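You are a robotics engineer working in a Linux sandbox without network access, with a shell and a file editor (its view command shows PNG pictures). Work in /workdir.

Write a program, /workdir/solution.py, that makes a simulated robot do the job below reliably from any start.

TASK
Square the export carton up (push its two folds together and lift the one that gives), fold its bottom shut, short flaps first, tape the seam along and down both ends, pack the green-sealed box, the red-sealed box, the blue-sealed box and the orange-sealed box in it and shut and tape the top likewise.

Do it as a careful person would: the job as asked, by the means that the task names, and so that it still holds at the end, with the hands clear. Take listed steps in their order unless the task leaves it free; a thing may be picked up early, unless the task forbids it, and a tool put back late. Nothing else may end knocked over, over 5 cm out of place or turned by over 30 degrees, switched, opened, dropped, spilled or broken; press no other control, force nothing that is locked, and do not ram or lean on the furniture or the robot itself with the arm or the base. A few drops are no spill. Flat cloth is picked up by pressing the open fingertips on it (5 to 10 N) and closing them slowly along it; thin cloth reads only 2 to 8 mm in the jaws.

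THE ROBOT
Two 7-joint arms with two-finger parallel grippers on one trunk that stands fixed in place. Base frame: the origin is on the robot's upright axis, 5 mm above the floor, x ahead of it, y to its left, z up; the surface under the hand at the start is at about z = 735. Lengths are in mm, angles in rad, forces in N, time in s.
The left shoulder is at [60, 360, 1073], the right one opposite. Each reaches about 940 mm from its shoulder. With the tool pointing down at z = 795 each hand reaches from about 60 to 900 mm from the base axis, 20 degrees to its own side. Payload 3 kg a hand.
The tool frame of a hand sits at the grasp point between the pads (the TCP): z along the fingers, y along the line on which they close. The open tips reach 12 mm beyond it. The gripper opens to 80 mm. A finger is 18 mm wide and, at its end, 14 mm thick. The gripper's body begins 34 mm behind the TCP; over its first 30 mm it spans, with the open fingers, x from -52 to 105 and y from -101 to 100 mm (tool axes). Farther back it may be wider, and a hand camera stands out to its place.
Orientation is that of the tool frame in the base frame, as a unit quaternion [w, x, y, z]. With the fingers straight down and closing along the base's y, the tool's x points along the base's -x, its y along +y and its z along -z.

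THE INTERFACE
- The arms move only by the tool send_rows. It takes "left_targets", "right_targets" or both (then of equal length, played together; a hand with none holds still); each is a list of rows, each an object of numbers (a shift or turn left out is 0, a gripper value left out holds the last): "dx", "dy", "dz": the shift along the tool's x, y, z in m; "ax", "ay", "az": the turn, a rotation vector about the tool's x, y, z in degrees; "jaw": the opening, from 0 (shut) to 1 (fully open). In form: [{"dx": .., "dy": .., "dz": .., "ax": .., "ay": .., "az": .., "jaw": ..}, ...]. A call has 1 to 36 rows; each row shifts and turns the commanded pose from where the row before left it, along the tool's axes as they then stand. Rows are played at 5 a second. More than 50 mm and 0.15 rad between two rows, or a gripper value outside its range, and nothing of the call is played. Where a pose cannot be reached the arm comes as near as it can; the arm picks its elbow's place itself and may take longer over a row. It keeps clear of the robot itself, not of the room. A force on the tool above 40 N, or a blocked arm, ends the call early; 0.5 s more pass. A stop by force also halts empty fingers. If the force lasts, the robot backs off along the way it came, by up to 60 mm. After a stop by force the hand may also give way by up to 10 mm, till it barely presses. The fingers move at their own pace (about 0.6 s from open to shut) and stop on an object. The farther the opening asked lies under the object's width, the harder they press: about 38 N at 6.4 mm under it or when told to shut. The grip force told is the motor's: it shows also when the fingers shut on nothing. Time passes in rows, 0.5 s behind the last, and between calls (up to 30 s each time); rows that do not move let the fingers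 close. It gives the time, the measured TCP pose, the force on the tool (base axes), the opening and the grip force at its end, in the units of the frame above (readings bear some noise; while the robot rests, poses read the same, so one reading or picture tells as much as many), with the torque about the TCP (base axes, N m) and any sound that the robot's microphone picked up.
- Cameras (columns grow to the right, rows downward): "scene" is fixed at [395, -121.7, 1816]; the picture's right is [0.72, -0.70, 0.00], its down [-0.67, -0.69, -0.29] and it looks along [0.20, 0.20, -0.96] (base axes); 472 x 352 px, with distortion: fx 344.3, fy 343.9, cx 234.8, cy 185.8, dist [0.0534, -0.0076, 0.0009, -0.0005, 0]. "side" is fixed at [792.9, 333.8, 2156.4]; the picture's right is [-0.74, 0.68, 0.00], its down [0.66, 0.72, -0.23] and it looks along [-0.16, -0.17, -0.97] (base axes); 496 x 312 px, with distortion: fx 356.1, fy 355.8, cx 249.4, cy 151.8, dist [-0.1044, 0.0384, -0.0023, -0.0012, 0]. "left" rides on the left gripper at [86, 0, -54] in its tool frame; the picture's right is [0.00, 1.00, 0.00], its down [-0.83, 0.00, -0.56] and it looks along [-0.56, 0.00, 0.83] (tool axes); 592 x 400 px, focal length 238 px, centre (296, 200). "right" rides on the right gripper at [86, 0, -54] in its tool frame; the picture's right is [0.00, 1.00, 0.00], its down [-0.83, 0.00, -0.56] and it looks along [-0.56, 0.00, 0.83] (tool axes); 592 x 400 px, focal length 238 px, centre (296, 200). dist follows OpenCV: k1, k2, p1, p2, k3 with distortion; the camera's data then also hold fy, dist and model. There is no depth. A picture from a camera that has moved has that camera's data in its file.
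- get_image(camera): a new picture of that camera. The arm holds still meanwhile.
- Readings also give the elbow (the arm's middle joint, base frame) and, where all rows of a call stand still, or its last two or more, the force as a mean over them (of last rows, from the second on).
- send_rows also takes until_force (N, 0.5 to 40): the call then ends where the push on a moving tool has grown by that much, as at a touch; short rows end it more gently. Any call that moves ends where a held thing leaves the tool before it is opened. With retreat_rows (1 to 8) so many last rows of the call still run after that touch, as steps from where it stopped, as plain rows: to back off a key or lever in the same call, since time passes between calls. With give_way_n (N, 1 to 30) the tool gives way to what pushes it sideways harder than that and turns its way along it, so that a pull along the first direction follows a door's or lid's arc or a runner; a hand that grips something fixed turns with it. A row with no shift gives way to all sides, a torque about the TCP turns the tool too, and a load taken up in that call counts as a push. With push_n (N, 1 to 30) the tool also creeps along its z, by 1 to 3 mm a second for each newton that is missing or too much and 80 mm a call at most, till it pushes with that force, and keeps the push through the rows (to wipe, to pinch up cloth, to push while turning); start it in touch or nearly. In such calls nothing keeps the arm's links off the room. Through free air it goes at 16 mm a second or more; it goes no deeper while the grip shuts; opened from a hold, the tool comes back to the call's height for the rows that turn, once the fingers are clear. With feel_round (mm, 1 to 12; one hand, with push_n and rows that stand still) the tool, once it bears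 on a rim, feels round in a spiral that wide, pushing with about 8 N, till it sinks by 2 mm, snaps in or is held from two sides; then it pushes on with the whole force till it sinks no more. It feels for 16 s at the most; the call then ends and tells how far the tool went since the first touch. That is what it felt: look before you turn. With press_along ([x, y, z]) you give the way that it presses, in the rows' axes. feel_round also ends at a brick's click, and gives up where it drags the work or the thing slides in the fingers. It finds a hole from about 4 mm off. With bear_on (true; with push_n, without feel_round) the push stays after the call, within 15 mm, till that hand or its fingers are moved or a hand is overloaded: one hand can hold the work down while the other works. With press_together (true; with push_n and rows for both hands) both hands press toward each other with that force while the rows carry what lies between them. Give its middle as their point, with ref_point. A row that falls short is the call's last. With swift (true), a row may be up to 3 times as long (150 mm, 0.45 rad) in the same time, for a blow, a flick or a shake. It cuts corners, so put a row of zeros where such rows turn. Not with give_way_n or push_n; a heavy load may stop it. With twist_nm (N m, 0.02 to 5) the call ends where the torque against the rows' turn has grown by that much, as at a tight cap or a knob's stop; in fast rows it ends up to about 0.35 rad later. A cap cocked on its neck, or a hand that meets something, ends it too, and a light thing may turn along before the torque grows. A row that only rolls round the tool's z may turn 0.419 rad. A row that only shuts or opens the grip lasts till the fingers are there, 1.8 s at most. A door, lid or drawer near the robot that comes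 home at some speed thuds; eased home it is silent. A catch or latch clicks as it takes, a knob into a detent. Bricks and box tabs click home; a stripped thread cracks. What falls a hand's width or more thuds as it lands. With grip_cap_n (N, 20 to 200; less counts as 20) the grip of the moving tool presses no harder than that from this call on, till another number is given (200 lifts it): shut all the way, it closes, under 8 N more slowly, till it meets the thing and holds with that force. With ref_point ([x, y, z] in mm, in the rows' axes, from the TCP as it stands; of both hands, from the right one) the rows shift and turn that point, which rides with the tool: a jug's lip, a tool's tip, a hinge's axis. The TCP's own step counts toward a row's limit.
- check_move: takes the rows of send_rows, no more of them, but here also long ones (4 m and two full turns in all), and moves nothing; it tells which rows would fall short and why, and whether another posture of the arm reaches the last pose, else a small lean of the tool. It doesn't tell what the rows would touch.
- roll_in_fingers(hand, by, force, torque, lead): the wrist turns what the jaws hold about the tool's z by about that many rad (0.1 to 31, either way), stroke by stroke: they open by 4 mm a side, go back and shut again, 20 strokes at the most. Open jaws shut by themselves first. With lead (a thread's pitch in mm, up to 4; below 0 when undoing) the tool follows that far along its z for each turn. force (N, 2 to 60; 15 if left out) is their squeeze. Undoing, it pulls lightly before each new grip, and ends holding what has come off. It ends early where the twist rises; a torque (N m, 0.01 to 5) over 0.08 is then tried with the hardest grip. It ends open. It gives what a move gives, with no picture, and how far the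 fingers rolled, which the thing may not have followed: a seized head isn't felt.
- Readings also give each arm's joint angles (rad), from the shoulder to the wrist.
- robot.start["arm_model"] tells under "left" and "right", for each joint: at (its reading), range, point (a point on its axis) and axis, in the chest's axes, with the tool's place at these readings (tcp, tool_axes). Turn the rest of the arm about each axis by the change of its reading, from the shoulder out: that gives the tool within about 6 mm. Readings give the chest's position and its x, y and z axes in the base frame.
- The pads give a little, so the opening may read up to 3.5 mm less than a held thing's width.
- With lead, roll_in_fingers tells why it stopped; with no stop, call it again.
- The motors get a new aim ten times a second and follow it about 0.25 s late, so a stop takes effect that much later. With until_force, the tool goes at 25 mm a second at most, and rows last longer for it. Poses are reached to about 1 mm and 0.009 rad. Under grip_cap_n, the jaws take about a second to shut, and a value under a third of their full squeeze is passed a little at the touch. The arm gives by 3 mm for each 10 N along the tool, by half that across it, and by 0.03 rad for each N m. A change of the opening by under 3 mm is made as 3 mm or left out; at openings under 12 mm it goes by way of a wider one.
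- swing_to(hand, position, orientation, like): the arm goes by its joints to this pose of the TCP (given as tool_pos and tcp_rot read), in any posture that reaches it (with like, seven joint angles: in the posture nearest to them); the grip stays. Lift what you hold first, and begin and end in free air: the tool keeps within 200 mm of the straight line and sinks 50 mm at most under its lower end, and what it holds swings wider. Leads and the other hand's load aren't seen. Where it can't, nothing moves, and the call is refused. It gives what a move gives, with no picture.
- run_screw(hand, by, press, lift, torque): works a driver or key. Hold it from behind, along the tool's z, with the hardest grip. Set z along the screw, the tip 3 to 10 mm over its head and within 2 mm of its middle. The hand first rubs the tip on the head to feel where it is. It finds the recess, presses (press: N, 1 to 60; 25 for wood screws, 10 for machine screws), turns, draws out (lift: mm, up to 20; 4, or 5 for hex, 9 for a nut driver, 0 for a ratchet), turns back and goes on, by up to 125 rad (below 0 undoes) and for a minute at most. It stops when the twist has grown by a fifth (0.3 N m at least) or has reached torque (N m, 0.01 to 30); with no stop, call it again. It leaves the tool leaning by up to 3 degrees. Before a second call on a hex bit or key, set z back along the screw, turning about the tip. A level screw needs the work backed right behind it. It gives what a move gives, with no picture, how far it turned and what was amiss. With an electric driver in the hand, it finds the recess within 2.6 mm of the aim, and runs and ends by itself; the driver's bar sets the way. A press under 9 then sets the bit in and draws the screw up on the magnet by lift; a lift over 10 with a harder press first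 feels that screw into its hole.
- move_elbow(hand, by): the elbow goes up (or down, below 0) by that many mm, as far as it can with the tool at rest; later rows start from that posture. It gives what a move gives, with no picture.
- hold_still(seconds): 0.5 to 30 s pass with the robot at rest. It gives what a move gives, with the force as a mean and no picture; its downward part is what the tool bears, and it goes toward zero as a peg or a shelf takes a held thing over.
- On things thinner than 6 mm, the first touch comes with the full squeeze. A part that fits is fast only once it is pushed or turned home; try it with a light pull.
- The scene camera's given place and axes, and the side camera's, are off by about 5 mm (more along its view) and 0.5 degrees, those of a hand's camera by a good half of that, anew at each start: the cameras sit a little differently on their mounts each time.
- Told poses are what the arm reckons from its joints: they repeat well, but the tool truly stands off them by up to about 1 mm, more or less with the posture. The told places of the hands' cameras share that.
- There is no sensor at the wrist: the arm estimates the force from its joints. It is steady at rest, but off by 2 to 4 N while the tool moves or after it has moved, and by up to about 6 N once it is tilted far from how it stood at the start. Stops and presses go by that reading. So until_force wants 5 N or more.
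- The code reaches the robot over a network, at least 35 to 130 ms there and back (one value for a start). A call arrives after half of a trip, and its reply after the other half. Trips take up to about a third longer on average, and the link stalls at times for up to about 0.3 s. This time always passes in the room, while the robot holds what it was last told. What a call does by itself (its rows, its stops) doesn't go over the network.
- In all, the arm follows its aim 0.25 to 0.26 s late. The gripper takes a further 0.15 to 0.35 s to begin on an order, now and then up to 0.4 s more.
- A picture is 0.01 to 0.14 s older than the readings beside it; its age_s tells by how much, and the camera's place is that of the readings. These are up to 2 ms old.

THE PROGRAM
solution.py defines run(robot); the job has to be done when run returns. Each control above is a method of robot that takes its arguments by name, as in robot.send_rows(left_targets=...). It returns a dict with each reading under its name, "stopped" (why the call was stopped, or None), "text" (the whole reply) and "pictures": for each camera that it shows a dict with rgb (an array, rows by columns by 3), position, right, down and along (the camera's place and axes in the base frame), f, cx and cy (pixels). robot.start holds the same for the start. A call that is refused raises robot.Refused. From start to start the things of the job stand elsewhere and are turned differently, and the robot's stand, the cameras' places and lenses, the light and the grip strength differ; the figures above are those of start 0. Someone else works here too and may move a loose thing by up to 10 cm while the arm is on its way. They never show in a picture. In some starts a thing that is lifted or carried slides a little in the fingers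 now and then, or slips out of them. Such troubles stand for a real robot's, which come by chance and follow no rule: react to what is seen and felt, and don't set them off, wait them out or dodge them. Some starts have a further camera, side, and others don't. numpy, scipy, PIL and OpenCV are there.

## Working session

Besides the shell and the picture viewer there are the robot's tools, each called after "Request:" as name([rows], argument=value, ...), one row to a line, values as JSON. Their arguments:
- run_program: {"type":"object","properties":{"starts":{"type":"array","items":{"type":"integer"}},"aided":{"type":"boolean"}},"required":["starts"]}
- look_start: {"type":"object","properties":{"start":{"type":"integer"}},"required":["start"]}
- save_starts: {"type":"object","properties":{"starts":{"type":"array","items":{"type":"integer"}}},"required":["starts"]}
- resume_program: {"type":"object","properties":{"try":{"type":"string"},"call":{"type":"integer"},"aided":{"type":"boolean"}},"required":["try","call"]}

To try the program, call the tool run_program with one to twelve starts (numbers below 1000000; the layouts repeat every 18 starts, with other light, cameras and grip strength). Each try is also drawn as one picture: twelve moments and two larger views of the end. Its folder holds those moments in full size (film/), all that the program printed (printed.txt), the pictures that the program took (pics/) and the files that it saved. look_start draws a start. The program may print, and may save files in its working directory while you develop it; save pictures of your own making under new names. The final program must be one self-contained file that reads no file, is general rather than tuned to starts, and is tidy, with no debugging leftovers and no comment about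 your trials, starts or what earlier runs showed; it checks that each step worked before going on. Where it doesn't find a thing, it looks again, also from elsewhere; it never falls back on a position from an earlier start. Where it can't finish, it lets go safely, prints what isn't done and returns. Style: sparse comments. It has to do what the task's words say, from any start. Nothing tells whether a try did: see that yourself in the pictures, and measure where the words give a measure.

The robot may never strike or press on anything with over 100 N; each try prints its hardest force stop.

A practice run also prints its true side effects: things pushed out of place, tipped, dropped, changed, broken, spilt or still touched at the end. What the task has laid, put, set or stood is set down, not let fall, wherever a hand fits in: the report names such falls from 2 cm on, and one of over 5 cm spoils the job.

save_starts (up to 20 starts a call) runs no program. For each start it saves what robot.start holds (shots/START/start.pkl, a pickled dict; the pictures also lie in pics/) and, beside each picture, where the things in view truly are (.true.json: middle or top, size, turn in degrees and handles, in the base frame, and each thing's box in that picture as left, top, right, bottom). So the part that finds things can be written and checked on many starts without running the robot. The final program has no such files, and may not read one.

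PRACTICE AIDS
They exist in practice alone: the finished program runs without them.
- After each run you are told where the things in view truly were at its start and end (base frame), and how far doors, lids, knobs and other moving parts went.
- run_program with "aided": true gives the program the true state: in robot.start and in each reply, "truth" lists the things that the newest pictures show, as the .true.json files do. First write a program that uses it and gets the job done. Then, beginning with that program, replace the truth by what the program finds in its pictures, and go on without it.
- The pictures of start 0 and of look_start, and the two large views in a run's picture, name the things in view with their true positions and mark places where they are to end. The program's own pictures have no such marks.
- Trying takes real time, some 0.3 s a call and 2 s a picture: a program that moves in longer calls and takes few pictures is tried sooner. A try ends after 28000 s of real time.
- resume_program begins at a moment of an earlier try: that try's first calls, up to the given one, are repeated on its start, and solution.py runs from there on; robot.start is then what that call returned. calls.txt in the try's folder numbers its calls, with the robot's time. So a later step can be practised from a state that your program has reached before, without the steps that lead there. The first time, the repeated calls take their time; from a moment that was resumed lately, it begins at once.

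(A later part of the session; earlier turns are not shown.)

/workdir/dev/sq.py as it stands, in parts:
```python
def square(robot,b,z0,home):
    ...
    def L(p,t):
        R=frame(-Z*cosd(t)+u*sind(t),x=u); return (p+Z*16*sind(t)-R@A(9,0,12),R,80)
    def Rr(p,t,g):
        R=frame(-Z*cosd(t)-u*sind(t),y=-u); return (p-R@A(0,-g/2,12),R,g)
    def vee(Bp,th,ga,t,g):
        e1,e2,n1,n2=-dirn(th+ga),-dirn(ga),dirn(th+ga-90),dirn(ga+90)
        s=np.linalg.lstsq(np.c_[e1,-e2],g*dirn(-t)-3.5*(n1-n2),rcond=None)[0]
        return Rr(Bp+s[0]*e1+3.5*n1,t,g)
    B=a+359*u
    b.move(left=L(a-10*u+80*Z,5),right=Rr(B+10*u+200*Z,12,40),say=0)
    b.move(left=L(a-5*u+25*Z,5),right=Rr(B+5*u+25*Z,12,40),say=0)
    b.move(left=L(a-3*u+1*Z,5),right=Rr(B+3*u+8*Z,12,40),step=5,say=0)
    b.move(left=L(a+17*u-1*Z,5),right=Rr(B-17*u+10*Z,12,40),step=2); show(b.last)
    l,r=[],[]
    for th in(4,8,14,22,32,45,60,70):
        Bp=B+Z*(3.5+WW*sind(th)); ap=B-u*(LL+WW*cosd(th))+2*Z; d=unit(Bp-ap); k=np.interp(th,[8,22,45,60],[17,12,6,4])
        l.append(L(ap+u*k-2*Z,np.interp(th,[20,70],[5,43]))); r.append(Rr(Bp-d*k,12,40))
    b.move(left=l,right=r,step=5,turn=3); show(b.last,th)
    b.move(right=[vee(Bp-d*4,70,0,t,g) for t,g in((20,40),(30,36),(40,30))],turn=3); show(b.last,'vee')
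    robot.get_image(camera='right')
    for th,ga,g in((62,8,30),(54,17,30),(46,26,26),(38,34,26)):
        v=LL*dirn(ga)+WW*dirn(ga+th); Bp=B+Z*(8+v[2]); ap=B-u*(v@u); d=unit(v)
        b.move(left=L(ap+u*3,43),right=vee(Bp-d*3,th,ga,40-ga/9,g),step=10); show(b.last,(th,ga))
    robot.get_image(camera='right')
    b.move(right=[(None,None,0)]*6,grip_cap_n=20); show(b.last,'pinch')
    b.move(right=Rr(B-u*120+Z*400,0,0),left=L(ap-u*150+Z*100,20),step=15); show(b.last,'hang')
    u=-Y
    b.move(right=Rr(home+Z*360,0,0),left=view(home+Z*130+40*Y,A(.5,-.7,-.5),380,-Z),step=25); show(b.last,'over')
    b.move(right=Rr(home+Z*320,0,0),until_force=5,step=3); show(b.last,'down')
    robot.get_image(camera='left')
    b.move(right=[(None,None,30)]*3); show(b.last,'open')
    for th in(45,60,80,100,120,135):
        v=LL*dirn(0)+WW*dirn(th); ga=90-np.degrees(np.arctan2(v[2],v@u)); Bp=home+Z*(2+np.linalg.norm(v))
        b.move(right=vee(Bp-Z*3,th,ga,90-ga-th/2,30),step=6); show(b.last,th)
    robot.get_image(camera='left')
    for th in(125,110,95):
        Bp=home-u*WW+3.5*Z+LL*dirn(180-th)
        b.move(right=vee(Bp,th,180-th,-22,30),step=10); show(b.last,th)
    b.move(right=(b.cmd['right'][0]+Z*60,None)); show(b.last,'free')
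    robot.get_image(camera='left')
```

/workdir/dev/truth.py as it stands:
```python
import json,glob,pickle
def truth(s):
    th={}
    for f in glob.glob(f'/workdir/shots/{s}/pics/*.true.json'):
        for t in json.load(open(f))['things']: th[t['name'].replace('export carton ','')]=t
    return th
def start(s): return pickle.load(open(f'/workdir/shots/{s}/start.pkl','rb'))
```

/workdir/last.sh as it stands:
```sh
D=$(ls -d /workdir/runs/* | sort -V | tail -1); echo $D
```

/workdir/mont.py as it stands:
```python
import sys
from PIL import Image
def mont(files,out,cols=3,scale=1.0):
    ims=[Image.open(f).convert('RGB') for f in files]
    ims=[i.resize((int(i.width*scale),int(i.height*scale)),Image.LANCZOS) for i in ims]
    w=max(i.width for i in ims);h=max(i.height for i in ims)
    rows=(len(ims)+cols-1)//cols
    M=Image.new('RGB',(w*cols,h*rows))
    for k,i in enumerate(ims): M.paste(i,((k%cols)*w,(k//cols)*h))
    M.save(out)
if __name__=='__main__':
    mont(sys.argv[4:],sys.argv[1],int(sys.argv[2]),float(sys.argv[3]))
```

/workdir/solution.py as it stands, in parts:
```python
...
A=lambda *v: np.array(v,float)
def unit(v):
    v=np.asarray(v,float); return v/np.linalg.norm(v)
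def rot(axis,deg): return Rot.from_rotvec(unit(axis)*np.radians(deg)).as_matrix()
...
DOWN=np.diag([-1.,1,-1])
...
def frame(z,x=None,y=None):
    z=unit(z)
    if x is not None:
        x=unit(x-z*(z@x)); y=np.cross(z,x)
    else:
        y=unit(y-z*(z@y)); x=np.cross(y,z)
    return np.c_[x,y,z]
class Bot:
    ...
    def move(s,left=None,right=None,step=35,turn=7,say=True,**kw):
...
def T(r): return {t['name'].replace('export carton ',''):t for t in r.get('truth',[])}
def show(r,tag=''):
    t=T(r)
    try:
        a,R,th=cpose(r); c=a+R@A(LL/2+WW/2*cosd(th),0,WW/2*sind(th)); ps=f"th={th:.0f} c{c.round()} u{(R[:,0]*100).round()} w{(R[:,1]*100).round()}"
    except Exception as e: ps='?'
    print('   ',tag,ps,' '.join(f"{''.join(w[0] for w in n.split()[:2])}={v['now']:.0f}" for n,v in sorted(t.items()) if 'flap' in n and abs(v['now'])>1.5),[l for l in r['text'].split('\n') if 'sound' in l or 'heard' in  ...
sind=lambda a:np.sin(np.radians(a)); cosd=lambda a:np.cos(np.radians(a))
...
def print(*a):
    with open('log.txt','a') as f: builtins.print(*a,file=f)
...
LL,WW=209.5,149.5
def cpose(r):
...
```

```bash
cd /workdir && D=$(bash last.sh); cat $D/log.txt; python3 mont.py v/a.png 3 0.75 $(ls $D/pics/*.png | grep -v 000_)
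```

```text
t 9.8 l e[ 2 17  2] F[ 7 34  0] w79.9 | r e[  1 -14  -2] F[ -7 -32   3] w44.0 
     th=2 c[627. 196. 746.] u[-17. -99.  -1.] w[ 99. -17.  -0.]  
t 17.1 l e[1 5 1] F[4 7 0] w79.9 | r e[ 1 -1  2] F[-1 -3  3] w40.7 
    70 th=73 c[618. 148. 818.] u[-18. -98.  -5.] w[ 98. -18.  -0.]  
t 19.5 r e[ 3 -1 17] F[-1 -2  1] w30.7 stopped in row 10 (right hand): the force on the tool passed its limit at 4
    vee th=73 c[619. 148. 818.] u[-17. -98.  -5.] w[ 98. -17.  -0.]  
t 20.6 l e[0 2 1] F[2 8 7] w79.9 | r e[-1  0  1] F[-2  0 -1] w30.7 
    (62, 8) th=74 c[616. 148. 824.] u[-18. -98.  -1.] w[ 98. -18.   0.]  
t 21.8 l e[0 2 1] F[ 3 10  3] w79.9 | r e[0 0 1] F[-2 -4  0] w30.7 
    (54, 17) th=70 c[617. 143. 838.] u[-18. -98.  12.] w[ 98. -18.  -0.]  
t 23.0 l e[0 2 1] F[ 3 10  2] w79.9 | r e[ 0 -1  1] F[-2 -4  1] w26.3 
    (46, 26) th=62 c[615. 135. 848.] u[-17. -94.  30.] w[ 98. -18.   0.]  
t 24.0 l e[1 6 1] F[ 6 15  2] w79.9 | r e[-1 -2  2] F[-4 -6  4] w26.3 
    (38, 34) th=57 c[614. 128. 858.] u[-17. -90.  40.] w[ 98. -18.   0.]  
t 27.5 r e[ 0 -5  4] F[ -5 -11   6] w0.0 
    pinch th=57 c[615. 132. 863.] u[-16. -88.  44.] w[ 98. -18.  -0.]  
t 30.7 l e[-1 -1 -1] F[1 1 0] w79.9 | r e[-1  0  1] F[ 0 -2  2] w0.0 
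    hang th=27 c[606.  85. 778.] u[-17. -99.   0.] w[ 99. -17.   0.]  
t 35.3 l e[-1 -1  0] F[3 0 0] w79.9 | r e[-1  1  0] F[-1  0  0] w0.0 
    over th=27 c[606.  84. 777.] u[-17. -99.  -1.] w[ 99. -17.   0.]  
t 38.7 r e[-2  1 -1] F[0 1 1] w0.0 
    down th=27 c[606.  84. 777.] u[-17. -99.  -1.] w[ 99. -17.   0.]  
t 40.8 r e[-2  1 -1] F[0 1 1] w30.0 
    open th=27 c[606.  84. 777.] u[-17. -99.  -1.] w[ 99. -17.   0.]  
t 42.0 r e[-1  1 -1] F[-1  1  2] w30.0 
    45 th=27 c[606.  84. 777.] u[-17. -99.  -1.] w[ 99. -17.   0.]  
t 43.2 r e[ 0  0 -1] F[-1  0  1] w30.0 
    60 th=27 c[606.  84. 777.] u[-17. -99.  -1.] w[ 99. -17.   0.]  
t 44.8 r e[-1  1 -1] F[ 0 -1  0] w30.0 
    80 th=27 c[606.  84. 777.] u[-17. -99.  -1.] w[ 99. -17.   0.]  
t 46.8 r e[-1  1 -1] F[0 0 1] w30.0 
    100 th=27 c[606.  84. 777.] u[-17. -99.  -0.] w[ 99. -17.   0.]  
t 49.0 r e[-1  1  0] F[-1  0  2] w30.0 
    120 th=27 c[606.  84. 777.] u[-17. -99.  -0.] w[ 99. -17.   0.]  
t 51.0 r e[-1  1 -1] F[ 0 -1  2] w30.0 
    135 th=27 c[606.  84. 777.] u[-17. -99.  -0.] w[ 99. -17.   0.]  
t 52.5 r e[-1  1 -1] F[ 1 -1  1] w30.0 
    125 th=27 c[606.  84. 777.] u[-17. -99.  -0.] w[ 99. -17.   0.]  
t 54.4 r e[-1 -4 -2] F[-1 -1  1] w30.0 
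    110 th=27 c[606.  84. 777.] u[-17. -99.  -0.] w[ 99. -17.   0.]  
t 55.2 r e[ -3 -54 -15] F[-1 -2  1] w30.0 
    95 th=27 c[606.  84. 777.] u[-17. -99.  -0.] w[ 99. -17.   0.]  
t 56.1 r e[ -5 -56 -55] F[0 0 2] w30.0 
    free th=27 c[606.  84. 777.] u[-17. -99.  -0.] w[ 99. -17.   0.]  
```

View /workdir/v/a.png

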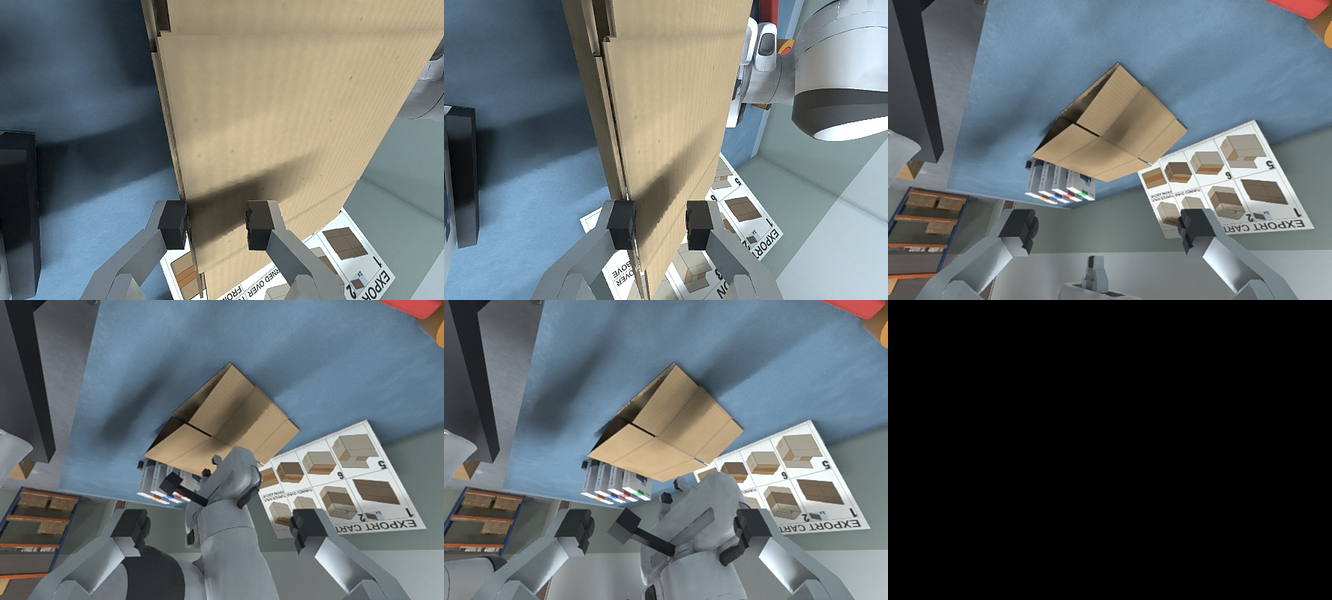

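```bash
cd /workdir && python3 - <<'E'
s=open('dev/sq.py').read()
i=s.index("    B=a+359*u");j=s.index("    robot.get_image(camera='right')")
s=s[:i]+'''    B=a+359*u
    b.move(left=L(a-10*u+80*Z,8),right=Rr(B+10*u+200*Z,12,60),say=0)
    b.move(left=L(a-5*u+25*Z,8),right=Rr(B+5*u+25*Z,12,60),say=0)
    b.move(left=L(a-3*u+0*Z,8),right=Rr(B+3*u+1*Z,12,60),step=5,say=0)
    b.move(left=L(a+17*u-2*Z,8),right=Rr(B-17*u+3*Z,12,60),step=2); show(b.last)
    for th in(4,8,14,22,32,45):
        Bp=B+Z*(3.5+WW*sind(th)); ap=B-u*(LL+WW*cosd(th))+2*Z; d=unit(Bp-ap); k=np.interp(th,[8,22,45,60],[17,12,4,4])
        b.move(left=L(ap+u*k-3*Z,np.interp(th,[20,45],[8,25])),right=Rr(Bp-d*k-Z*np.interp(th,[8,32],[7,10]),12,60),step=5,turn=3); show(b.last,th)
'''+s[j:]
s=s.replace("((62,8,30),(54,17,30),(46,26,26),(38,34,26))","((45,8,45),(42,17,36),(35,28,30),(28,42,26))").replace("ap+u*3,43)","ap+u*3,min(43,25+ga))").replace("40-ga/9","min(34,12+ga)")
s=s.replace("b.move(right=Rr(home+Z*320,0,0),until_force=5,step=3)","b.move(right=Rr(home+Z*300,0,0),until_force=5,step=3)").replace("for th in(45,60,80,100,120,135)","for th in(30,45,60,80,100,120,135)")
open('dev/sq.py','w').write(s)
E
cat dev/lib0.py dev/sq.py > solution.py; cat >> solution.py <<'E'
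def run(robot):
    b=Bot(robot); z0=739.3
    square(robot,b,z0,A(480,100,z0))
E
```

```text
(no output)
```

Request:
run_program(starts=[5], aided=true)

```text
start 5: the program ran to its end; ended at 60 s after 35 calls; force stops 4, the hardest at 51 N; side effects: none; picture: runs/016_start5/film.png
truly, at the start (base frame, mm): green-sealed box middle [642.0, -141.0, 806.0], turned 147.0 degrees; export carton inside top [571.0, 281.0, 817.0], turned -101.0 degrees; red-sealed box middle [608.0, -188.0, 806.0], turned 147.0 degrees; blue-sealed box middle [578.0, -238.0, 806.0], turned 147.0 degrees; orange-sealed box middle [545.0, -285.0, 806.0], turned 147.0 degrees; export carton left wall middle [645.0, 298.0, 747.0], turned to 2.0 degrees (shut 90.0, open 0.0); export carton left bottom flap middle [537.0, 318.0, 747.0], turned to 0.0 degrees (shut 90.0, open 0.0); ribbed foam stand middle [594.0, -214.0, 756.0], turned 147.0 degrees; export carton front bottom flap middle [528.0, 289.0, 741.0], turned to 0.0 degrees (shut 90.0, open 0.0); export carton back wall middle [612.0, 121.0, 750.0], turned to 178.0 degrees (shut 90.0, open 0.0); export carton left top flap middle [753.0, 278.0, 747.0], turned to 0.0 degrees (shut 90.0, open 0.0); export carton back bottom flap middle [500.0, 142.0, 750.0], turned to 0.0 degrees (shut 90.0, open 0.0); export carton front top flap middle [752.0, 248.0, 741.0], turned to 0.0 degrees (shut 90.0, open 0.0); export carton right wall middle [607.0, 92.0, 743.0], turned to 2.0 degrees (shut 90.0, open 0.0); export carton right bottom flap middle [499.0, 112.0, 743.0], turned to -0.0 degrees (shut 90.0, open 0.0); export carton back top flap middle [724.0, 101.0, 750.0], turned to 0.0 degrees (shut 90.0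, open 0.0)
truly, at the end (base frame, mm): export carton middle [481.0, 153.0, 836.0], turned 90.0 degrees; green-sealed box middle [642.0, -141.0, 806.0], turned 147.0 degrees; export carton inside top [411.0, 221.0, 799.0], turned 90.0 degrees; red-sealed box middle [608.0, -188.0, 806.0], turned 147.0 degrees; blue-sealed box middle [578.0, -238.0, 806.0], turned 147.0 degrees; orange-sealed box middle [545.0, -285.0, 806.0], turned 147.0 degrees; export carton right wall middle [481.0, 280.0, 929.0], turned to 61.4 degrees (shut 90.0, open 0.0); export carton right bottom flap middle [371.0, 280.0, 929.0], turned to -0.0 degrees (shut 90.0, open 0.0); export carton right top flap middle [591.0, 280.0, 929.0], turned to 0.0 degrees (shut 90.0, open 0.0); export carton back wall middle [481.0, 307.0, 834.0], turned to 118.6 degrees (shut 90.0, open 0.0); export carton back bottom flap middle [367.0, 307.0, 834.0], turned to 0.1 degrees (shut 90.0, open 0.0); export carton front bottom flap middle [367.0, 153.0, 836.0], turned to -0.1 degrees (shut 90.0, open 0.0); export carton front top flap middle [595.0, 154.0, 836.0], turned to -0.1 degrees (shut 90.0, open 0.0); export carton back top flap middle [595.0, 307.0, 834.0], turned to -0.0 degrees (shut 90.0, open 0.0); export carton left wall middle [481.0, 180.0, 741.0], turned to 61.4 degrees (shut 90.0, open 0.0); export carton left bottom flap middle [371.0, 180.0, 741.0], turned to 0.1 degrees (shut 90.0, open 0.0)
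truly, parts that move: export carton left wall turns from 90 (shut) to 0 (open) degrees: 2 at the start, 2 to 124.9 on the way, 61.4 at the end; export carton left bottom flap turns from 90 (shut) to 0 (open) degrees: 0 at the start, 0 to 0.1 on the way, 0.1 at the end; export carton front bottom flap turns from 90 (shut) to 0 (open) degrees: 0 at the start, -0.1 to 0 on the way, -0.1 at the end; export carton back wall turns from 90 (shut) to 0 (open) degrees: 178 at the start, 55.1 to 178 on the way, 118.6 at the end; export carton left top flap turns from 90 (shut) to 0 (open) degrees: 0 at the start, 0 to 0.1 on the way, 0.1 at the end; export carton back bottom flap turns from 90 (shut) to 0 (open) degrees: 0 at the start, 0 to 0.1 on the way, 0.1 at the end; export carton front top flap turns from 90 (shut) to 0 (open) degrees: 0 at the start, -0.1 to 0 on the way, -0.1 at the end; export carton right wall turns from 90 (shut) to 0 (open) degrees: 2 at the start, 2 to 124.9 on the way, 61.4 at the end
```

```bash
cd /workdir && D=$(bash last.sh); cat $D/log.txt; python3 mont.py v/a.png 3 0.75 $(ls $D/pics/*.png | grep -v 000_)
```

```text
t 9.4 l e[ 2 17  3] F[ 6 32  0] w79.9 | r e[ -1 -14  -2] F[-11 -32   7] w64.0 
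     th=2 c[626. 195. 745.] u[-17. -98.  -1.] w[ 98. -17.  -0.]  
t 10.2 l e[ 2 17  2] F[ 6 32 -2] w79.9 | r e[  0 -14  -5] F[ -7 -30   1] w64.0 
    4 th=2 c[626. 195. 746.] u[-17. -99.  -1.] w[ 99. -17.  -0.]  
t 11.2 l e[ 2 18  2] F[ 6 34 -2] w79.9 | r e[  1 -14  -5] F[ -7 -33   1] w64.4 
    8 th=2 c[627. 195. 751.] u[-17. -98.   2.] w[ 99. -17.  -0.]  
t 12.4 l e[ 2 17  1] F[ 6 33 -1] w79.9 | r e[  0 -13  -4] F[ -6 -29   2] w64.0 
    14 th=2 c[626. 194. 758.] u[-17. -98.   6.] w[ 99. -17.  -0.]  
t 13.8 l e[ 2 17  1] F[ 8 33 -2] w79.9 | r e[  1 -12  -2] F[ -6 -29   3] w63.6 
    22 th=2 c[626. 191. 768.] u[-17. -98.  12.] w[ 99. -17.  -0.]  
t 15.4 l e[ 2 17  1] F[ 7 34 -3] w79.9 | r e[  2 -13  -2] F[ -6 -28   5] w63.6 
    32 th=2 c[625. 185. 780.] u[-17. -97.  18.] w[ 99. -17.  -0.]  
t 17.2 l e[ 4 21  2] F[ 9 36 -5] w79.9 | r e[  2 -15   1] F[ -7 -34   9] w64.4 
    45 th=2 c[624. 176. 796.] u[-16. -95.  25.] w[ 99. -17.   0.]  
t 18.3 l e[ 6 34  1] F[2 4 2] w79.9 | r e[  1 -14 -33] F[-2 -1  2] w45.9 stopped in row 2 (left hand): the force on the tool passed its limit at 45 
    (45, 8) th=2 c[621. 161. 809.] u[-16. -92.  36.] w[ 98. -18.  -0.]  
t 20.3 l e[1 3 1] F[3 7 1] w79.9 | r e[ 1 -1  1] F[-4 -4  1] w36.3 
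    (42, 17) th=2 c[619. 150. 843.] u[-15. -82.  55.] w[ 98. -18.  -0.]  
t 21.8 l e[1 2 1] F[2 5 2] w79.9 | r e[0 1 0] F[-1  0 -1] w30.3 
    (35, 28) th=2 c[617. 139. 862.] u[-14. -74.  65.] w[ 98. -18.   0.]  
t 23.4 l e[1 2 1] F[2 6 3] w79.9 | r e[0 1 0] F[-1  0 -2] w26.6 
    (28, 42) th=2 c[612. 116. 884.] u[-11. -61.  79.] w[ 98. -18.   0.]  
t 26.5 r e[0 1 0] F[-1  1 -2] w8.9 
    pinch th=2 c[613. 120. 887.] u[-11. -59.  80.] w[ 98. -18.   0.]  
t 29.7 l e[0 1 0] F[ 2  0 -1] w79.9 | r e[ 1  0 -1] F[ 0 -1  0] w8.5 
    hang th=2 c[ 617.  138. 1005.] u[ -0.  -2. 100.] w[ 98. -18.   0.]  
t 34.4 l e[ 1  2 -1] F[ 2  1 -1] w79.9 | r e[ 1  2 -1] F[0 1 0] w8.5 
    over th=2 c[482. 102. 965.] u[  0.  -1. 100.] w[100.   0.  -0.]  
t 38.5 r e[ 1  2 13] F[-1  0  1] w8.5 stopped in row 18 (right hand): the force on the tool changed by as much as
    down th=2 c[481. 102. 919.] u[  0.  -1. 100.] w[100.   0.  -0.]  
t 40.6 r e[0 0 0] F[-1  0  1] w30.3 
    open th=2 c[481. 102. 919.] u[  0.  -1. 100.] w[100.   0.  -0.]  
t 41.6 r e[1 1 9] F[-2  0 15] w30.3 
    30 th=2 c[481. 101. 919.] u[  0.  -1. 100.] w[100.   0.  -0.]  
t 42.4 r e[1 1 8] F[-1  0 14] w30.3 
    45 th=2 c[481. 102. 919.] u[  0.  -1. 100.] w[100.   0.  -0.]  
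t 43.6 r e[ 0  3 20] F[-1  1 36] w30.3 
    60 th=2 c[481. 103. 919.] u[  0.  -0. 100.] w[100.  -0.  -0.]  
t 44.6 r e[ 1  3 49] F[0 0 2] w30.3 stopped in row 2 (right hand): the force on the tool passed its limit at 48
    80 th=2 c[481. 103. 919.] u[  0.  -1. 100.] w[100.   0.  -0.]  
t 46.2 r e[ 3  5 87] F[ 0 -1  3] w30.3 stopped in row 6 (right hand): the force on the tool passed its limit at 51
    100 th=3 c[481. 104. 919.] u[  0.  -0. 100.] w[100.  -0.  -0.]  
t 49.1 r e[  3   8 118] F[0 0 7] w35.1 stopped in row 9 (right hand): the force on the tool passed its limit at 41
    120 th=34 c[481. 107. 912.] u[  0. -22.  98.] w[100.   0.  -0.]  
t 51.9 r e[ 2  3 86] F[-2 -1  5] w41.1 stopped in row 12 (right hand): the held thing left the tool; the commanded
    135 th=97 c[481. 104. 862.] u[  0. -61.  80.] w[100.   0.  -0.]  
t 54.0 r e[0 1 1] F[-1 -1  4] w29.2 
    125 th=125 c[481. 116. 829.] u[  0. -60.  80.] w[100.  -0.  -0.]  
t 55.8 r e[0 0 0] F[0 1 3] w29.2 
    110 th=110 c[481. 140. 841.] u[  0. -37.  93.] w[100.  -0.  -0.]  
t 58.0 r e[ 0 -1  0] F[0 0 2] w29.2 
    95 th=96 c[481. 167. 847.] u[  0. -12.  99.] w[100.   0.  -0.]  
t 59.6 r e[-1 -2 -1] F[ 0 -1  2] w29.2 
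    free th=61 c[481. 230. 835.] u[ 0. 48. 88.] w[100.   0.  -0.]  
```

View /workdir/v/a.png

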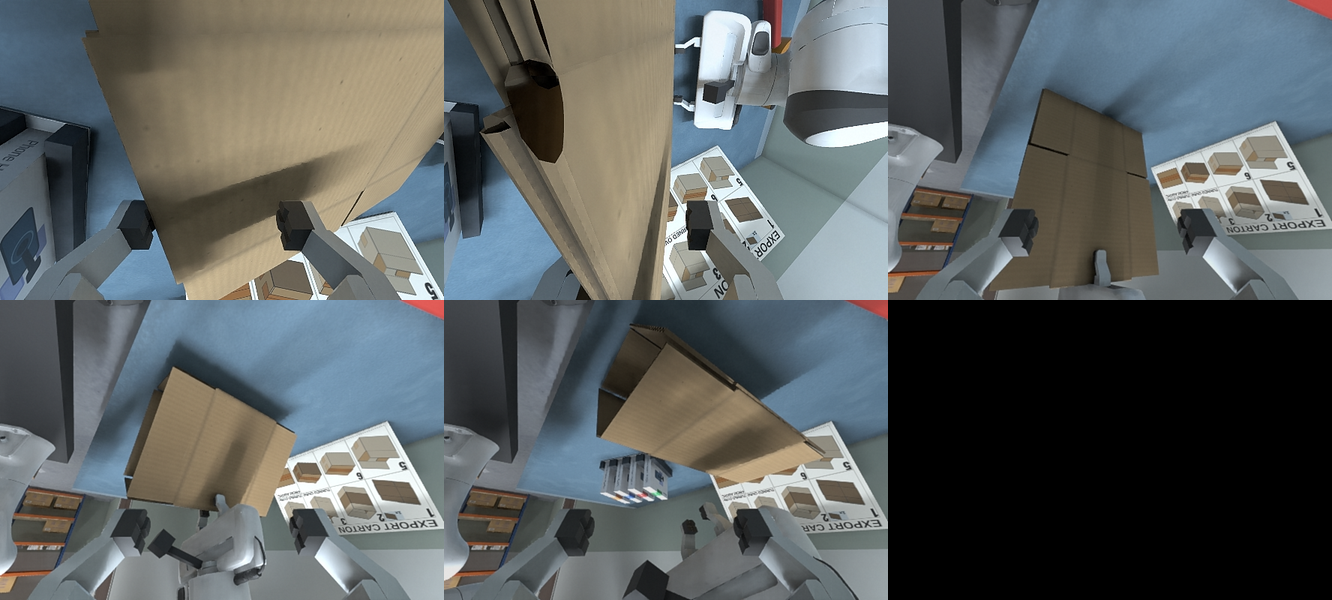

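```bash
cd /workdir && tail -9 runs/016_start5/calls.txt | cut -c1-250
cat dev/lib0.py > solution.py; cat >> solution.py <<'E'
def run(robot):
    b=Bot(robot); z0=739.3; u=-Y
    show(b.last)
    home=A(481,104,z0)
    dirn=lambda g:u*cosd(g)+Z*sind(g)
    def Rr(p,t,g):
        R=frame(-Z*cosd(t)-u*sind(t),y=-u); return (p-R@A(0,-g/2,12),R,g)
    def vee(Bp,th,ga,t,g):
        e1,e2,n1,n2=-dirn(th+ga),-dirn(ga),dirn(th+ga-90),dirn(ga+90)
        s=np.linalg.lstsq(np.c_[e1,-e2],g*dirn(-t)-3.5*(n1-n2),rcond=None)[0]
        return Rr(Bp+s[0]*e1+3.5*n1,t,g)
    for th in(130,136,145,155,162,0,150,135,120,105,95,85,75):
        if th==0: b.last=robot.hold_still(seconds=5); print(b.last['right_mean force']); b.last=robot.hold_still(seconds=10); print(b.last['right_mean force']); continue
        Bp=home-u*WW+3.5*Z+LL*dirn(180-th)
        b.move(right=vee(Bp,th,180-th,-15,30),step=8); show(b.last,th)
    b.move(right=(b.cmd['right'][0]+Z*60,None)); show(b.last,'free')
E
```

```text
27 46.2 s send_rows
28 49.1 s send_rows
29 51.9 s send_rows
30 52.0 s get_image
31 54.0 s send_rows
32 55.8 s send_rows
33 58.0 s send_rows
34 59.6 s send_rows
35 59.6 s get_image
```

Request:
resume_program(try="016_start5", call=31, aided=true)

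```text
start 5: the program ran to its end; ended at 90 s after 15 calls; force stops 8, the hardest at 56 N; side effects: none; picture: runs/017_start5/film.png
truly, at the start (base frame, mm): green-sealed box middle [642.0, -141.0, 806.0], turned 147.0 degrees; export carton inside top [571.0, 281.0, 817.0], turned -101.0 degrees; red-sealed box middle [608.0, -188.0, 806.0], turned 147.0 degrees; blue-sealed box middle [578.0, -238.0, 806.0], turned 147.0 degrees; orange-sealed box middle [545.0, -285.0, 806.0], turned 147.0 degrees; export carton left wall middle [645.0, 298.0, 747.0], turned to 2.0 degrees (shut 90.0, open 0.0); export carton left bottom flap middle [537.0, 318.0, 747.0], turned to 0.0 degrees (shut 90.0, open 0.0); ribbed foam stand middle [594.0, -214.0, 756.0], turned 147.0 degrees; export carton front bottom flap middle [528.0, 289.0, 741.0], turned to 0.0 degrees (shut 90.0, open 0.0); export carton back wall middle [612.0, 121.0, 750.0], turned to 178.0 degrees (shut 90.0, open 0.0); export carton left top flap middle [753.0, 278.0, 747.0], turned to 0.0 degrees (shut 90.0, open 0.0); export carton back bottom flap middle [500.0, 142.0, 750.0], turned to 0.0 degrees (shut 90.0, open 0.0); export carton front top flap middle [752.0, 248.0, 741.0], turned to 0.0 degrees (shut 90.0, open 0.0); export carton right wall middle [607.0, 92.0, 743.0], turned to 2.0 degrees (shut 90.0, open 0.0); export carton right bottom flap middle [499.0, 112.0, 743.0], turned to -0.0 degrees (shut 90.0, open 0.0); export carton back top flap middle [724.0, 101.0, 750.0], turned to 0.0 degrees (shut 90.0, open 0.0)
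truly, at the end (base frame, mm): export carton middle [481.0, 112.0, 848.0], turned 90.0 degrees; green-sealed box middle [642.0, -141.0, 806.0], turned 147.0 degrees; export carton inside top [412.0, 189.0, 842.0], turned 90.0 degrees; red-sealed box middle [608.0, -188.0, 806.0], turned 147.0 degrees; blue-sealed box middle [578.0, -238.0, 806.0], turned 147.0 degrees; orange-sealed box middle [545.0, -285.0, 806.0], turned 147.0 degrees; export carton right wall middle [482.0, 196.0, 954.0], turned to 86.0 degrees (shut 90.0, open 0.0); export carton right bottom flap middle [372.0, 197.0, 954.0], turned to -0.0 degrees (shut 90.0, open 0.0); export carton right top flap middle [592.0, 195.0, 954.0], turned to 0.0 degrees (shut 90.0, open 0.0); export carton back wall middle [482.0, 266.0, 847.0], turned to 94.0 degrees (shut 90.0, open 0.0); export carton back bottom flap middle [369.0, 266.0, 847.0], turned to 0.1 degrees (shut 90.0, open 0.0); export carton back top flap middle [596.0, 265.0, 847.0], turned to -0.0 degrees (shut 90.0, open 0.0); export carton front bottom flap middle [368.0, 113.0, 848.0], turned to -0.1 degrees (shut 90.0, open 0.0); export carton front top flap middle [595.0, 111.0, 848.0], turned to -0.1 degrees (shut 90.0, open 0.0); export carton left wall middle [482.0, 182.0, 741.0], turned to 86.0 degrees (shut 90.0, open 0.0); export carton left bottom flap middle [372.0, 182.0, 741.0], turned to 0.9 degrees (shut 90.0, open 0.0)
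truly, parts that move: export carton left wall turns from 90 (shut) to 0 (open) degrees: 2 at the start, 2 to 135 on the way, 86 at the end; export carton left bottom flap turns from 90 (shut) to 0 (open) degrees: 0 at the start, 0 to 0.9 on the way, 0.9 at the end; export carton front bottom flap turns from 90 (shut) to 0 (open) degrees: 0 at the start, -0.1 to 0 on the way, -0.1 at the end; export carton back wall turns from 90 (shut) to 0 (open) degrees: 178 at the start, 45 to 178 on the way, 94 at the end; export carton left top flap turns from 90 (shut) to 0 (open) degrees: 0 at the start, 0 to 0.2 on the way, 0.2 at the end; export carton back bottom flap turns from 90 (shut) to 0 (open) degrees: 0 at the start, 0 to 0.1 on the way, 0.1 at the end; export carton front top flap turns from 90 (shut) to 0 (open) degrees: 0 at the start, -0.1 to 0 on the way, -0.1 at the end; export carton right wall turns from 90 (shut) to 0 (open) degrees: 2 at the start, 2 to 135 on the way, 86 at the end
```

```bash
cd /workdir && D=$(bash last.sh); cat $D/log.txt
```

```text
     th=125 c[481. 116. 829.] u[ -0. -60.  80.] w[100.  -0.  -0.]  
t 55.2 r e[-1 -1  0] F[-2 -1  2] w29.2 
    130 th=130 c[481. 109. 823.] u[ -0. -67.  75.] w[100.  -0.  -0.]  
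t 56.4 r e[0 0 2] F[-3  0  5] w29.6 
    136 th=135 c[481. 101. 817.] u[ -0. -73.  68.] w[100.  -0.  -0.]  
t 57.9 r e[ 1  6 25] F[-1 -1  6] w29.6 stopped in row 4 (right hand): the force on the tool passed its limit at 50
    145 th=135 c[482.  95. 816.] u[ -0. -80.  61.] w[100.  -0.  -0.]  
t 59.3 r e[ 2 14 55] F[-1 -3  8] w30.0 stopped in row 4 (right hand): the force on the tool passed its limit at 48
    155 th=135 c[482.  91. 815.] u[ -0. -82.  57.] w[100.  -0.  -0.]  
t 60.6 r e[ 4 13 77] F[ 0 -2  7] w30.0 stopped in row 4 (right hand): the force on the tool passed its limit at 49
    162 th=135 c[482.  89. 815.] u[ -0. -84.  55.] w[100.  -0.  -0.]  
[-0.7, -2.41, 6.92]
[-0.7, -2.42, 6.9]
t 78.1 r e[ 5  3 36] F[-1 -4  8] w31.1 stopped in row 4 (right hand): the force on the tool passed its limit at 56
    150 th=135 c[483.  87. 814.] u[ -0. -86.  51.] w[100.  -0.   0.]  
t 79.5 r e[-1  1 -1] F[ 0 -2  3] w30.7 
    135 th=135 c[481. 100. 816.] u[ -0. -76.  64.] w[100.  -1.  -0.]  
t 81.5 r e[-1  1  0] F[-2 -1  1] w30.3 
    120 th=121 c[481. 123. 834.] u[ -0. -56.  83.] w[100.  -0.   0.]  
t 83.5 r e[-1  1  0] F[-1  0  2] w30.3 
    105 th=106 c[481. 153. 844.] u[ -0. -27.  96.] w[100.  -0.  -0.]  
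t 85.1 r e[-1  0  0] F[-1  0  2] w30.3 
    95 th=96 c[482. 171. 847.] u[ -0. -10. 100.] w[100.  -0.  -0.]  
t 88.0 r e[-2  0  0] F[ 0 -1  3] w30.7 
    85 th=86 c[482. 189. 848.] u[ -0.   7. 100.] w[100.  -1.   0.]  
t 88.8 r e[ -2 -36   7] F[-1 -1  0] w30.3 
    75 th=86 c[482. 189. 847.] u[ -0.   7. 100.] w[100.  -1.   0.]  
t 90.0 r e[ -3 -37 -34] F[ 1 -1  1] w30.3 
    free th=86 c[482. 189. 847.] u[ -0.   7. 100.] w[100.  -1.   0.]  
```

```bash
cd /workdir && cat > dev/kin.py <<'E'
import sys; sys.path.insert(0,'/workdir/dev')
from truth import *
exec(open('/workdir/dev/lib0.py').read()); del print
S=start(5); CH=np.array(S['chest position'])
class Arm:
    def __init__(s,h):
        m=S['arm_model'][h]; J=m['joints']; s.at=A(*[j['at'] for j in J]); s.rng=np.array([j['range'] for j in J])
        s.pt=np.array([j['point'] for j in J])+CH; s.ax=np.array([unit(j['axis']) for j in J]); s.tcp=np.array(m['tcp'])+CH; s.R=np.array(m['tool_axes']).T; s.q=s.at.copy()
    def fk(s,q):
        R=np.eye(3);t=np.zeros(3);P=[];W=[]
        for p,a,d in zip(s.pt,s.ax,q-s.at):
            P.append(R@p+t);W.append(R@a); r=Rot.from_rotvec(a*d).as_matrix(); t=t+R@(p-r@p); R=R@r
        return R@s.tcp+t,R@s.R,np.array(P),np.array(W)
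    def ik(s,p,R,n=30):
        q=s.q; mid=s.rng.mean(1); half=(s.rng[:,1]-s.rng[:,0])/2
        for i in range(n):
            t,r,P,W=s.fk(q); e=np.r_[(p-t)/300,Rot.from_matrix(R@r.T).as_rotvec()]
            J=np.r_[np.cross(W,t-P).T/300,W.T]; Ji=J.T@np.linalg.inv(J@J.T+1e-3*np.eye(6))
            d=Ji@e-(np.eye(7)-Ji@J)@(((q-mid)/half)**7*.1+((q-mid)/half)*.01)*(i<n-6)
            q=np.clip(q+np.clip(d,-.15,.15),s.rng[:,0]+.03,s.rng[:,1]-.03)
        s.q=q; return np.linalg.norm(e)*300
    def go(s,p,R,*_):
        t,r,_,_=s.fk(s.q); rv=Rot.from_matrix(r.T@R).as_rotvec(); k=int(max(np.linalg.norm(p-t)/60,np.linalg.norm(rv)/.25))+1
        e=[s.ik(t+(p-t)*i/k,r@Rot.from_rotvec(rv*i/k).as_matrix(),14) for i in range(1,k+1)]
        P=s.fk(s.q)[2]
        return f"err {max(e):.0f}/{e[-1]:.0f} q{np.degrees(s.q).round().astype(int)} el{P[3].round()} wr{P[5].round()}"
if __name__=='__main__':
    print(S['arm_model']['left'])
E
python3 dev/kin.py; cat > /tmp/t.py <<'E'
exec(open('/workdir/dev/kin.py').read().split("if __name")[0])
for cx,cy in((500,180),(560,260)):
  for h,s in(('left',1),('right',-1)):
    a=Arm(h)
    for ang in(-65,-45,0,25,45):
        r=rot(Y,ang)@Z; ph=63; R=frame(-r*cosd(ph)-s*Y*sind(ph),x=r)
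        print(h,ang,a.go(A(cx,cy+s*90,900),R))
E
python3 /tmp/t.py
```

```text
{'at': [0.12776, -0.00559, 0.04032, 2.01219, 0.00017, 1.13516, 0.16755], 'range': [[-2.86234, 2.86234], [-1.72788, 1.72788], [-2.86234, 2.86234], [0.10472, 3.03687], [-2.86234, 2.86234], [-0.57596, 3.12414], [-3.64774, 2.07694]], 'point': [[60.0, 360.0, 0.0], [60.0, 360.0, 0.0], [58.2, 360.2, 316.0], [139.6, 346.4, 316.5], [517.1, 282.4, 229.2], [517.1, 282.4, 229.2], [603.9, 267.7, 122.2]], 'axis': [[0.0, 0.0, -1.0], [0.1274, 0.9919, 0.0], [0.0056, -0.0007, -1.0], [0.1672, 0.9859, 0.0002], [-0.8938, 0.1515, 0.422], [0.1672, 0.9859, 0.0001], [0.0, -0.0001, 1.0]], 'slides': [False, False, False, False, False, False, False], 'tcp': [603.9, 267.7, 22.2], 'tool_axes': [[-1.0, 0.0004, 0.0], [0.0004, 1.0, 0.0001], [0.0, 0.0001, -1.0]]}Traceback (most recent call last):
  File "/tmp/t.py", line 4, in <module>
    a=Arm(h)
  File "<string>", line 7, in __init__
KeyError: 'joints'
```

```bash
cd /workdir && python3 - <<'E'
s=open('dev/kin.py').read()
s=s.replace("J=m['joints']; s.at=A(*[j['at'] for j in J]); s.rng=np.array([j['range'] for j in J])","s.at=A(*m['at']); s.rng=np.array(m['range'])").replace("[j['point'] for j in J]","m['point']").replace("[unit(j['axis']) for j in J]","[unit(j) for j in m['axis']]").replace("+.03","+.0").replace("-.03","-.0")
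open('dev/kin.py','w').write(s)
E
python3 /tmp/t.py
```

```text
left -65 err 0/0 q[ -2  13 -10 150 100  77 -49] el[ 209.  378. 1363.] wr[ 397.  428. 1022.]
left -45 err 0/0 q[ -1  10  -9 148  93  70 -25] el[ 196.  374. 1370.] wr[ 410.  418. 1043.]
left 0 err 0/0 q[  0  13  -9 140  71  72  29] el[ 209.  372. 1363.] wr[ 458.  419. 1063.]
left 25 err 0/0 q[  0  18 -10 132  62  81  55] el[ 236.  373. 1348.] wr[ 494.  431. 1057.]
left 45 err 0/0 q[  0  24 -11 125  58  91  73] el[ 263.  376. 1328.] wr[ 523.  443. 1042.]
right -65 err 0/0 q[ 25  25  15 129 148  52 -59] el[ 236. -254. 1327.] wr[ 410.  -74. 1025.]
right -45 err 0/0 q[ 21  24  20 126 138  41 -34] el[ 237. -263. 1329.] wr[ 422.  -61. 1047.]
right 0 err 0/0 q[ 10  27  30 121  99  37  35] el[ 258. -283. 1320.] wr[ 450.  -62. 1058.]
right 25 err 0/0 q[  9  30  28 118  84  47  67] el[ 274. -288. 1309.] wr[ 480.  -79. 1047.]
right 45 err 0/0 q[  8  34  25 114  78  58  87] el[ 291. -291. 1293.] wr[ 507.  -92. 1032.]
left -65 err 0/0 q[-12  21  -8 136  91  81 -44] el[ 242.  412. 1339.] wr[ 449.  506. 1019.]
left -45 err 0/0 q[-10  19  -9 135  84  75 -20] el[ 234.  405. 1346.] wr[ 463.  497. 1040.]
left 0 err 0/0 q[ -7  22 -11 125  64  79  31] el[ 251.  399. 1335.] wr[ 514.  500. 1061.]
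left 25 err 0/0 q[ -6  28 -12 116  56  90  56] el[ 277.  402. 1313.] wr[ 552.  512. 1055.]
left 45 err 0/0 q[ -6  34 -13 108  54 100  75] el[ 301.  405. 1289.] wr[ 581.  524. 1041.]
right -65 err 0/0 q[ 22  38  23 107 147  40 -60] el[ 285. -235. 1274.] wr[ 472.    5. 1025.]
right -45 err 0/0 q[ 17  40  30 103 134  28 -35] el[ 295. -246. 1269.] wr[ 483.   18. 1047.]
right 0 err 0/0 q[  9  44  39 101  83  25  47] el[ 315. -267. 1255.] wr[ 496.   13. 1048.]
right 25 err 0/0 q[12 45 32 97 73 41 79] el[ 317. -261. 1248.] wr[ 528.   -7. 1036.]
right 45 err 0/0 q[14 48 27 93 71 54 98] el[ 326. -257. 1232.] wr[ 557.  -20. 1021.]
```

```bash
cd /workdir && tail -2 runs/017_start5/calls.txt
python3 - <<'E'
s=open('/workdir/dev/lib0.py').read()
s+='''
def centre(r):
    a,R,th=cpose(r); return a+R@A(LL/2+WW/2*cosd(th),0,WW/2*sind(th)),R,th
SIDE=dict(left=1,right=-1)
def both(f): return {h:f(s) for h,s in SIDE.items()}
'''
open('/workdir/dev/lib0.py','w').write(s)
E
cat > dev/tu.py <<'E'
def turn(robot,b,z0,c,v,sign,off,h1,c1=None,v1=None):
    # c: centre of the walls; off: grip offset from c; h1: centre height afterwards
    ph=63; a0=-65 if sign>0 else 25
    def P(s,c,v,a,gap):
        r=rot(v,a0+a)@Z; R=frame(-r*cosd(ph)-s*v*sind(ph),x=r)
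        o=rot(v,a)@(np.cross(v,Z)*off[0]+Z*off[1])
        return (c+o+s*v*(78+gap)-R@A(9,0,12),R,56)
    b.move(**both(lambda s:[P(s,c+Z*150,v,0,60),P(s,c,v,0,35)]),say=0)
    b.move(**both(lambda s:P(s,c,v,0,-5)),step=5); show(b.last,'held')
    c1=c.copy() if c1 is None else c1.copy(); c1[2]=z0+h1; v1=v if v1 is None else v1
    top=lambda p:A(p[0],p[1],z0+215)
    b.move(**both(lambda s:[P(s,top(c),v,0,-5)]+[P(s,top(c+(c1-c)*k),unit(v+(v1-v)*k),sign*90*k,-5) for k in np.linspace(0,1,16)[1:]]+[P(s,c1+10*Z,v1,sign*90,-5)]),step=20); show(b.last,'turned')
    b.move(**both(lambda s:P(s,c1-2*Z,v1,sign*90,-5)),step=3); show(b.last,'down')
    b.move(**both(lambda s:P(s,c1,v1,sign*90,30)),step=6); show(b.last,'free')
    b.move(**both(lambda s:P(s,c1+Z*180,v1,sign*90,80)),say=0)
E
cat dev/lib0.py dev/tu.py > solution.py; cat >> solution.py <<'E'
def run(robot):
    b=Bot(robot); z0=739.3
    c,R,th=centre(b.last)
    b.move(right=(A(480,0,1080),DOWN),left=(A(480,400,1080),DOWN),say=0)
    turn(robot,b,z0,c,Y,1,(-25,55),150.5,A(530,200,0))
    robot.get_image(camera='side')
    c,R,th=centre(robot.hold_still(seconds=.5)); u=unit(R[:,0]*A(1,1,0)); v=np.cross(Z,u); top=c+Z*72
    # short flaps: left hand takes the far one, right hand the near one
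    def F(s,a,rad=62,back=0):
        R=frame(-Z*cosd(30)-s*(v*.5+u*.87)*sind(30),x=s*u)
        p=top+s*u*(LL/2)+rad*(Z*cosd(a)-s*u*sind(a))+(3.5+10+back)*(s*u*cosd(a)+Z*sind(a))
        return (p-R@A(0,0,3),R,0)
    print(F(1,0),F(-1,0))
    def F(s,a,rad=62,back=0):
        R=frame(-Z*cosd(32)-s*(v*.8+u*.6)*sind(32),x=s*v)
        p=top+s*u*(LL/2)+s*v*25+rad*(Z*cosd(a)-s*u*sind(a))+(3.5+12+back)*(s*u*cosd(a)+Z*sind(a))
        return (p-R@A(0,0,3),R,0)
    up=lambda P,d:(P[0]+Z*d,)+P[1:]
    b.move(**both(lambda s:[up(F(s,0,back=15),90),F(s,0,back=15)]))
    for a in(15,30,45,60,75,90,105,120,135):
        b.move(**both(lambda s:F(s,a,np.interp(a,[90,135],[62,50]))),step=5); show(b.last,a)
        if b.last['stopped']: break
    robot.get_image(camera='left'); robot.get_image(camera='side')
    show(robot.hold_still(seconds=8))
    b.move(**both(lambda s:up(F(s,a,50),130)),step=10); show(b.last,'up')
    robot.get_image(camera='left')
E
```

```text
45 88.8 s send_rows
46 90.0 s send_rows
```

Request:
resume_program(try="017_start5", call=46, aided=true)

```text
start 5: the program ran to its end; ended at 143 s after 24 calls; force stops 4, the hardest at 56 N; side effects: none; picture: runs/018_start5/film.png
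truly, at the start (base frame, mm): green-sealed box middle [642.0, -141.0, 806.0], turned 147.0 degrees; export carton inside top [571.0, 281.0, 817.0], turned -101.0 degrees; red-sealed box middle [608.0, -188.0, 806.0], turned 147.0 degrees; blue-sealed box middle [578.0, -238.0, 806.0], turned 147.0 degrees; orange-sealed box middle [545.0, -285.0, 806.0], turned 147.0 degrees; export carton left wall middle [645.0, 298.0, 747.0], turned to 2.0 degrees (shut 90.0, open 0.0); export carton left bottom flap middle [537.0, 318.0, 747.0], turned to 0.0 degrees (shut 90.0, open 0.0); ribbed foam stand middle [594.0, -214.0, 756.0], turned 147.0 degrees; export carton front bottom flap middle [528.0, 289.0, 741.0], turned to 0.0 degrees (shut 90.0, open 0.0); export carton back wall middle [612.0, 121.0, 750.0], turned to 178.0 degrees (shut 90.0, open 0.0); export carton left top flap middle [753.0, 278.0, 747.0], turned to 0.0 degrees (shut 90.0, open 0.0); export carton back bottom flap middle [500.0, 142.0, 750.0], turned to 0.0 degrees (shut 90.0, open 0.0); export carton front top flap middle [752.0, 248.0, 741.0], turned to 0.0 degrees (shut 90.0, open 0.0); export carton right wall middle [607.0, 92.0, 743.0], turned to 2.0 degrees (shut 90.0, open 0.0); export carton right bottom flap middle [499.0, 112.0, 743.0], turned to -0.0 degrees (shut 90.0, open 0.0); export carton back top flap middle [724.0, 101.0, 750.0], turned to 0.0 degrees (shut 90.0, open 0.0)
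truly, at the end (base frame, mm): export carton middle [485.0, 83.0, 842.0], turned 98.0 degrees; green-sealed box middle [642.0, -141.0, 806.0], turned 147.0 degrees; red-sealed box middle [608.0, -188.0, 806.0], turned 147.0 degrees; blue-sealed box middle [578.0, -238.0, 806.0], turned 147.0 degrees; orange-sealed box middle [545.0, -285.0, 806.0], turned 147.0 degrees; export carton right top flap middle [579.0, 208.0, 942.0], turned to 0.2 degrees (shut 90.0, open 0.0); export carton right wall middle [470.0, 194.0, 943.0], turned to 70.6 degrees (shut 90.0, open 0.0); export carton back top flap middle [578.0, 250.0, 841.0], turned to 1.4 degrees (shut 90.0, open 0.0); export carton right bottom flap middle [361.0, 179.0, 942.0], turned to 0.2 degrees (shut 90.0, open 0.0); export carton back wall middle [465.0, 235.0, 841.0], turned to 109.4 degrees (shut 90.0, open 0.0); export carton front top flap middle [597.0, 99.0, 842.0], turned to 1.5 degrees (shut 90.0, open 0.0); export carton front bottom flap middle [372.0, 68.0, 842.0], turned to -0.1 degrees (shut 90.0, open 0.0); export carton back bottom flap middle [352.0, 220.0, 841.0], turned to 0.1 degrees (shut 90.0, open 0.0); red tape gun middle [657.0, 533.0, 768.0], turned 20.0 degrees; ribbed foam stand middle [594.0, -214.0, 756.0], turned 147.0 degrees
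truly, parts that move: export carton left wall turns from 90 (shut) to 0 (open) degrees: 2 at the start, 2 to 135 on the way, 70.6 at the end; export carton left bottom flap turns from 90 (shut) to 0 (open) degrees: 0 at the start, 0 to 0.9 on the way, 0.3 at the end; export carton front bottom flap turns from 90 (shut) to 0 (open) degrees: 0 at the start, -0.1 to 0 on the way, -0.1 at the end; export carton back wall turns from 90 (shut) to 0 (open) degrees: 178 at the start, 45 to 178 on the way, 109.4 at the end; export carton left top flap turns from 90 (shut) to 0 (open) degrees: 0 at the start, 0 to 1 on the way, 1 at the end; export carton back bottom flap turns from 90 (shut) to 0 (open) degrees: 0 at the start, 0 to 0.1 on the way, 0.1 at the end; export carton front top flap turns from 90 (shut) to 0 (open) degrees: 0 at the start, -0.1 to 2 on the way, 1.5 at the end; export carton right wall turns from 90 (shut) to 0 (open) degrees: 2 at the start, 2 to 135 on the way, 70.6 at the end
```

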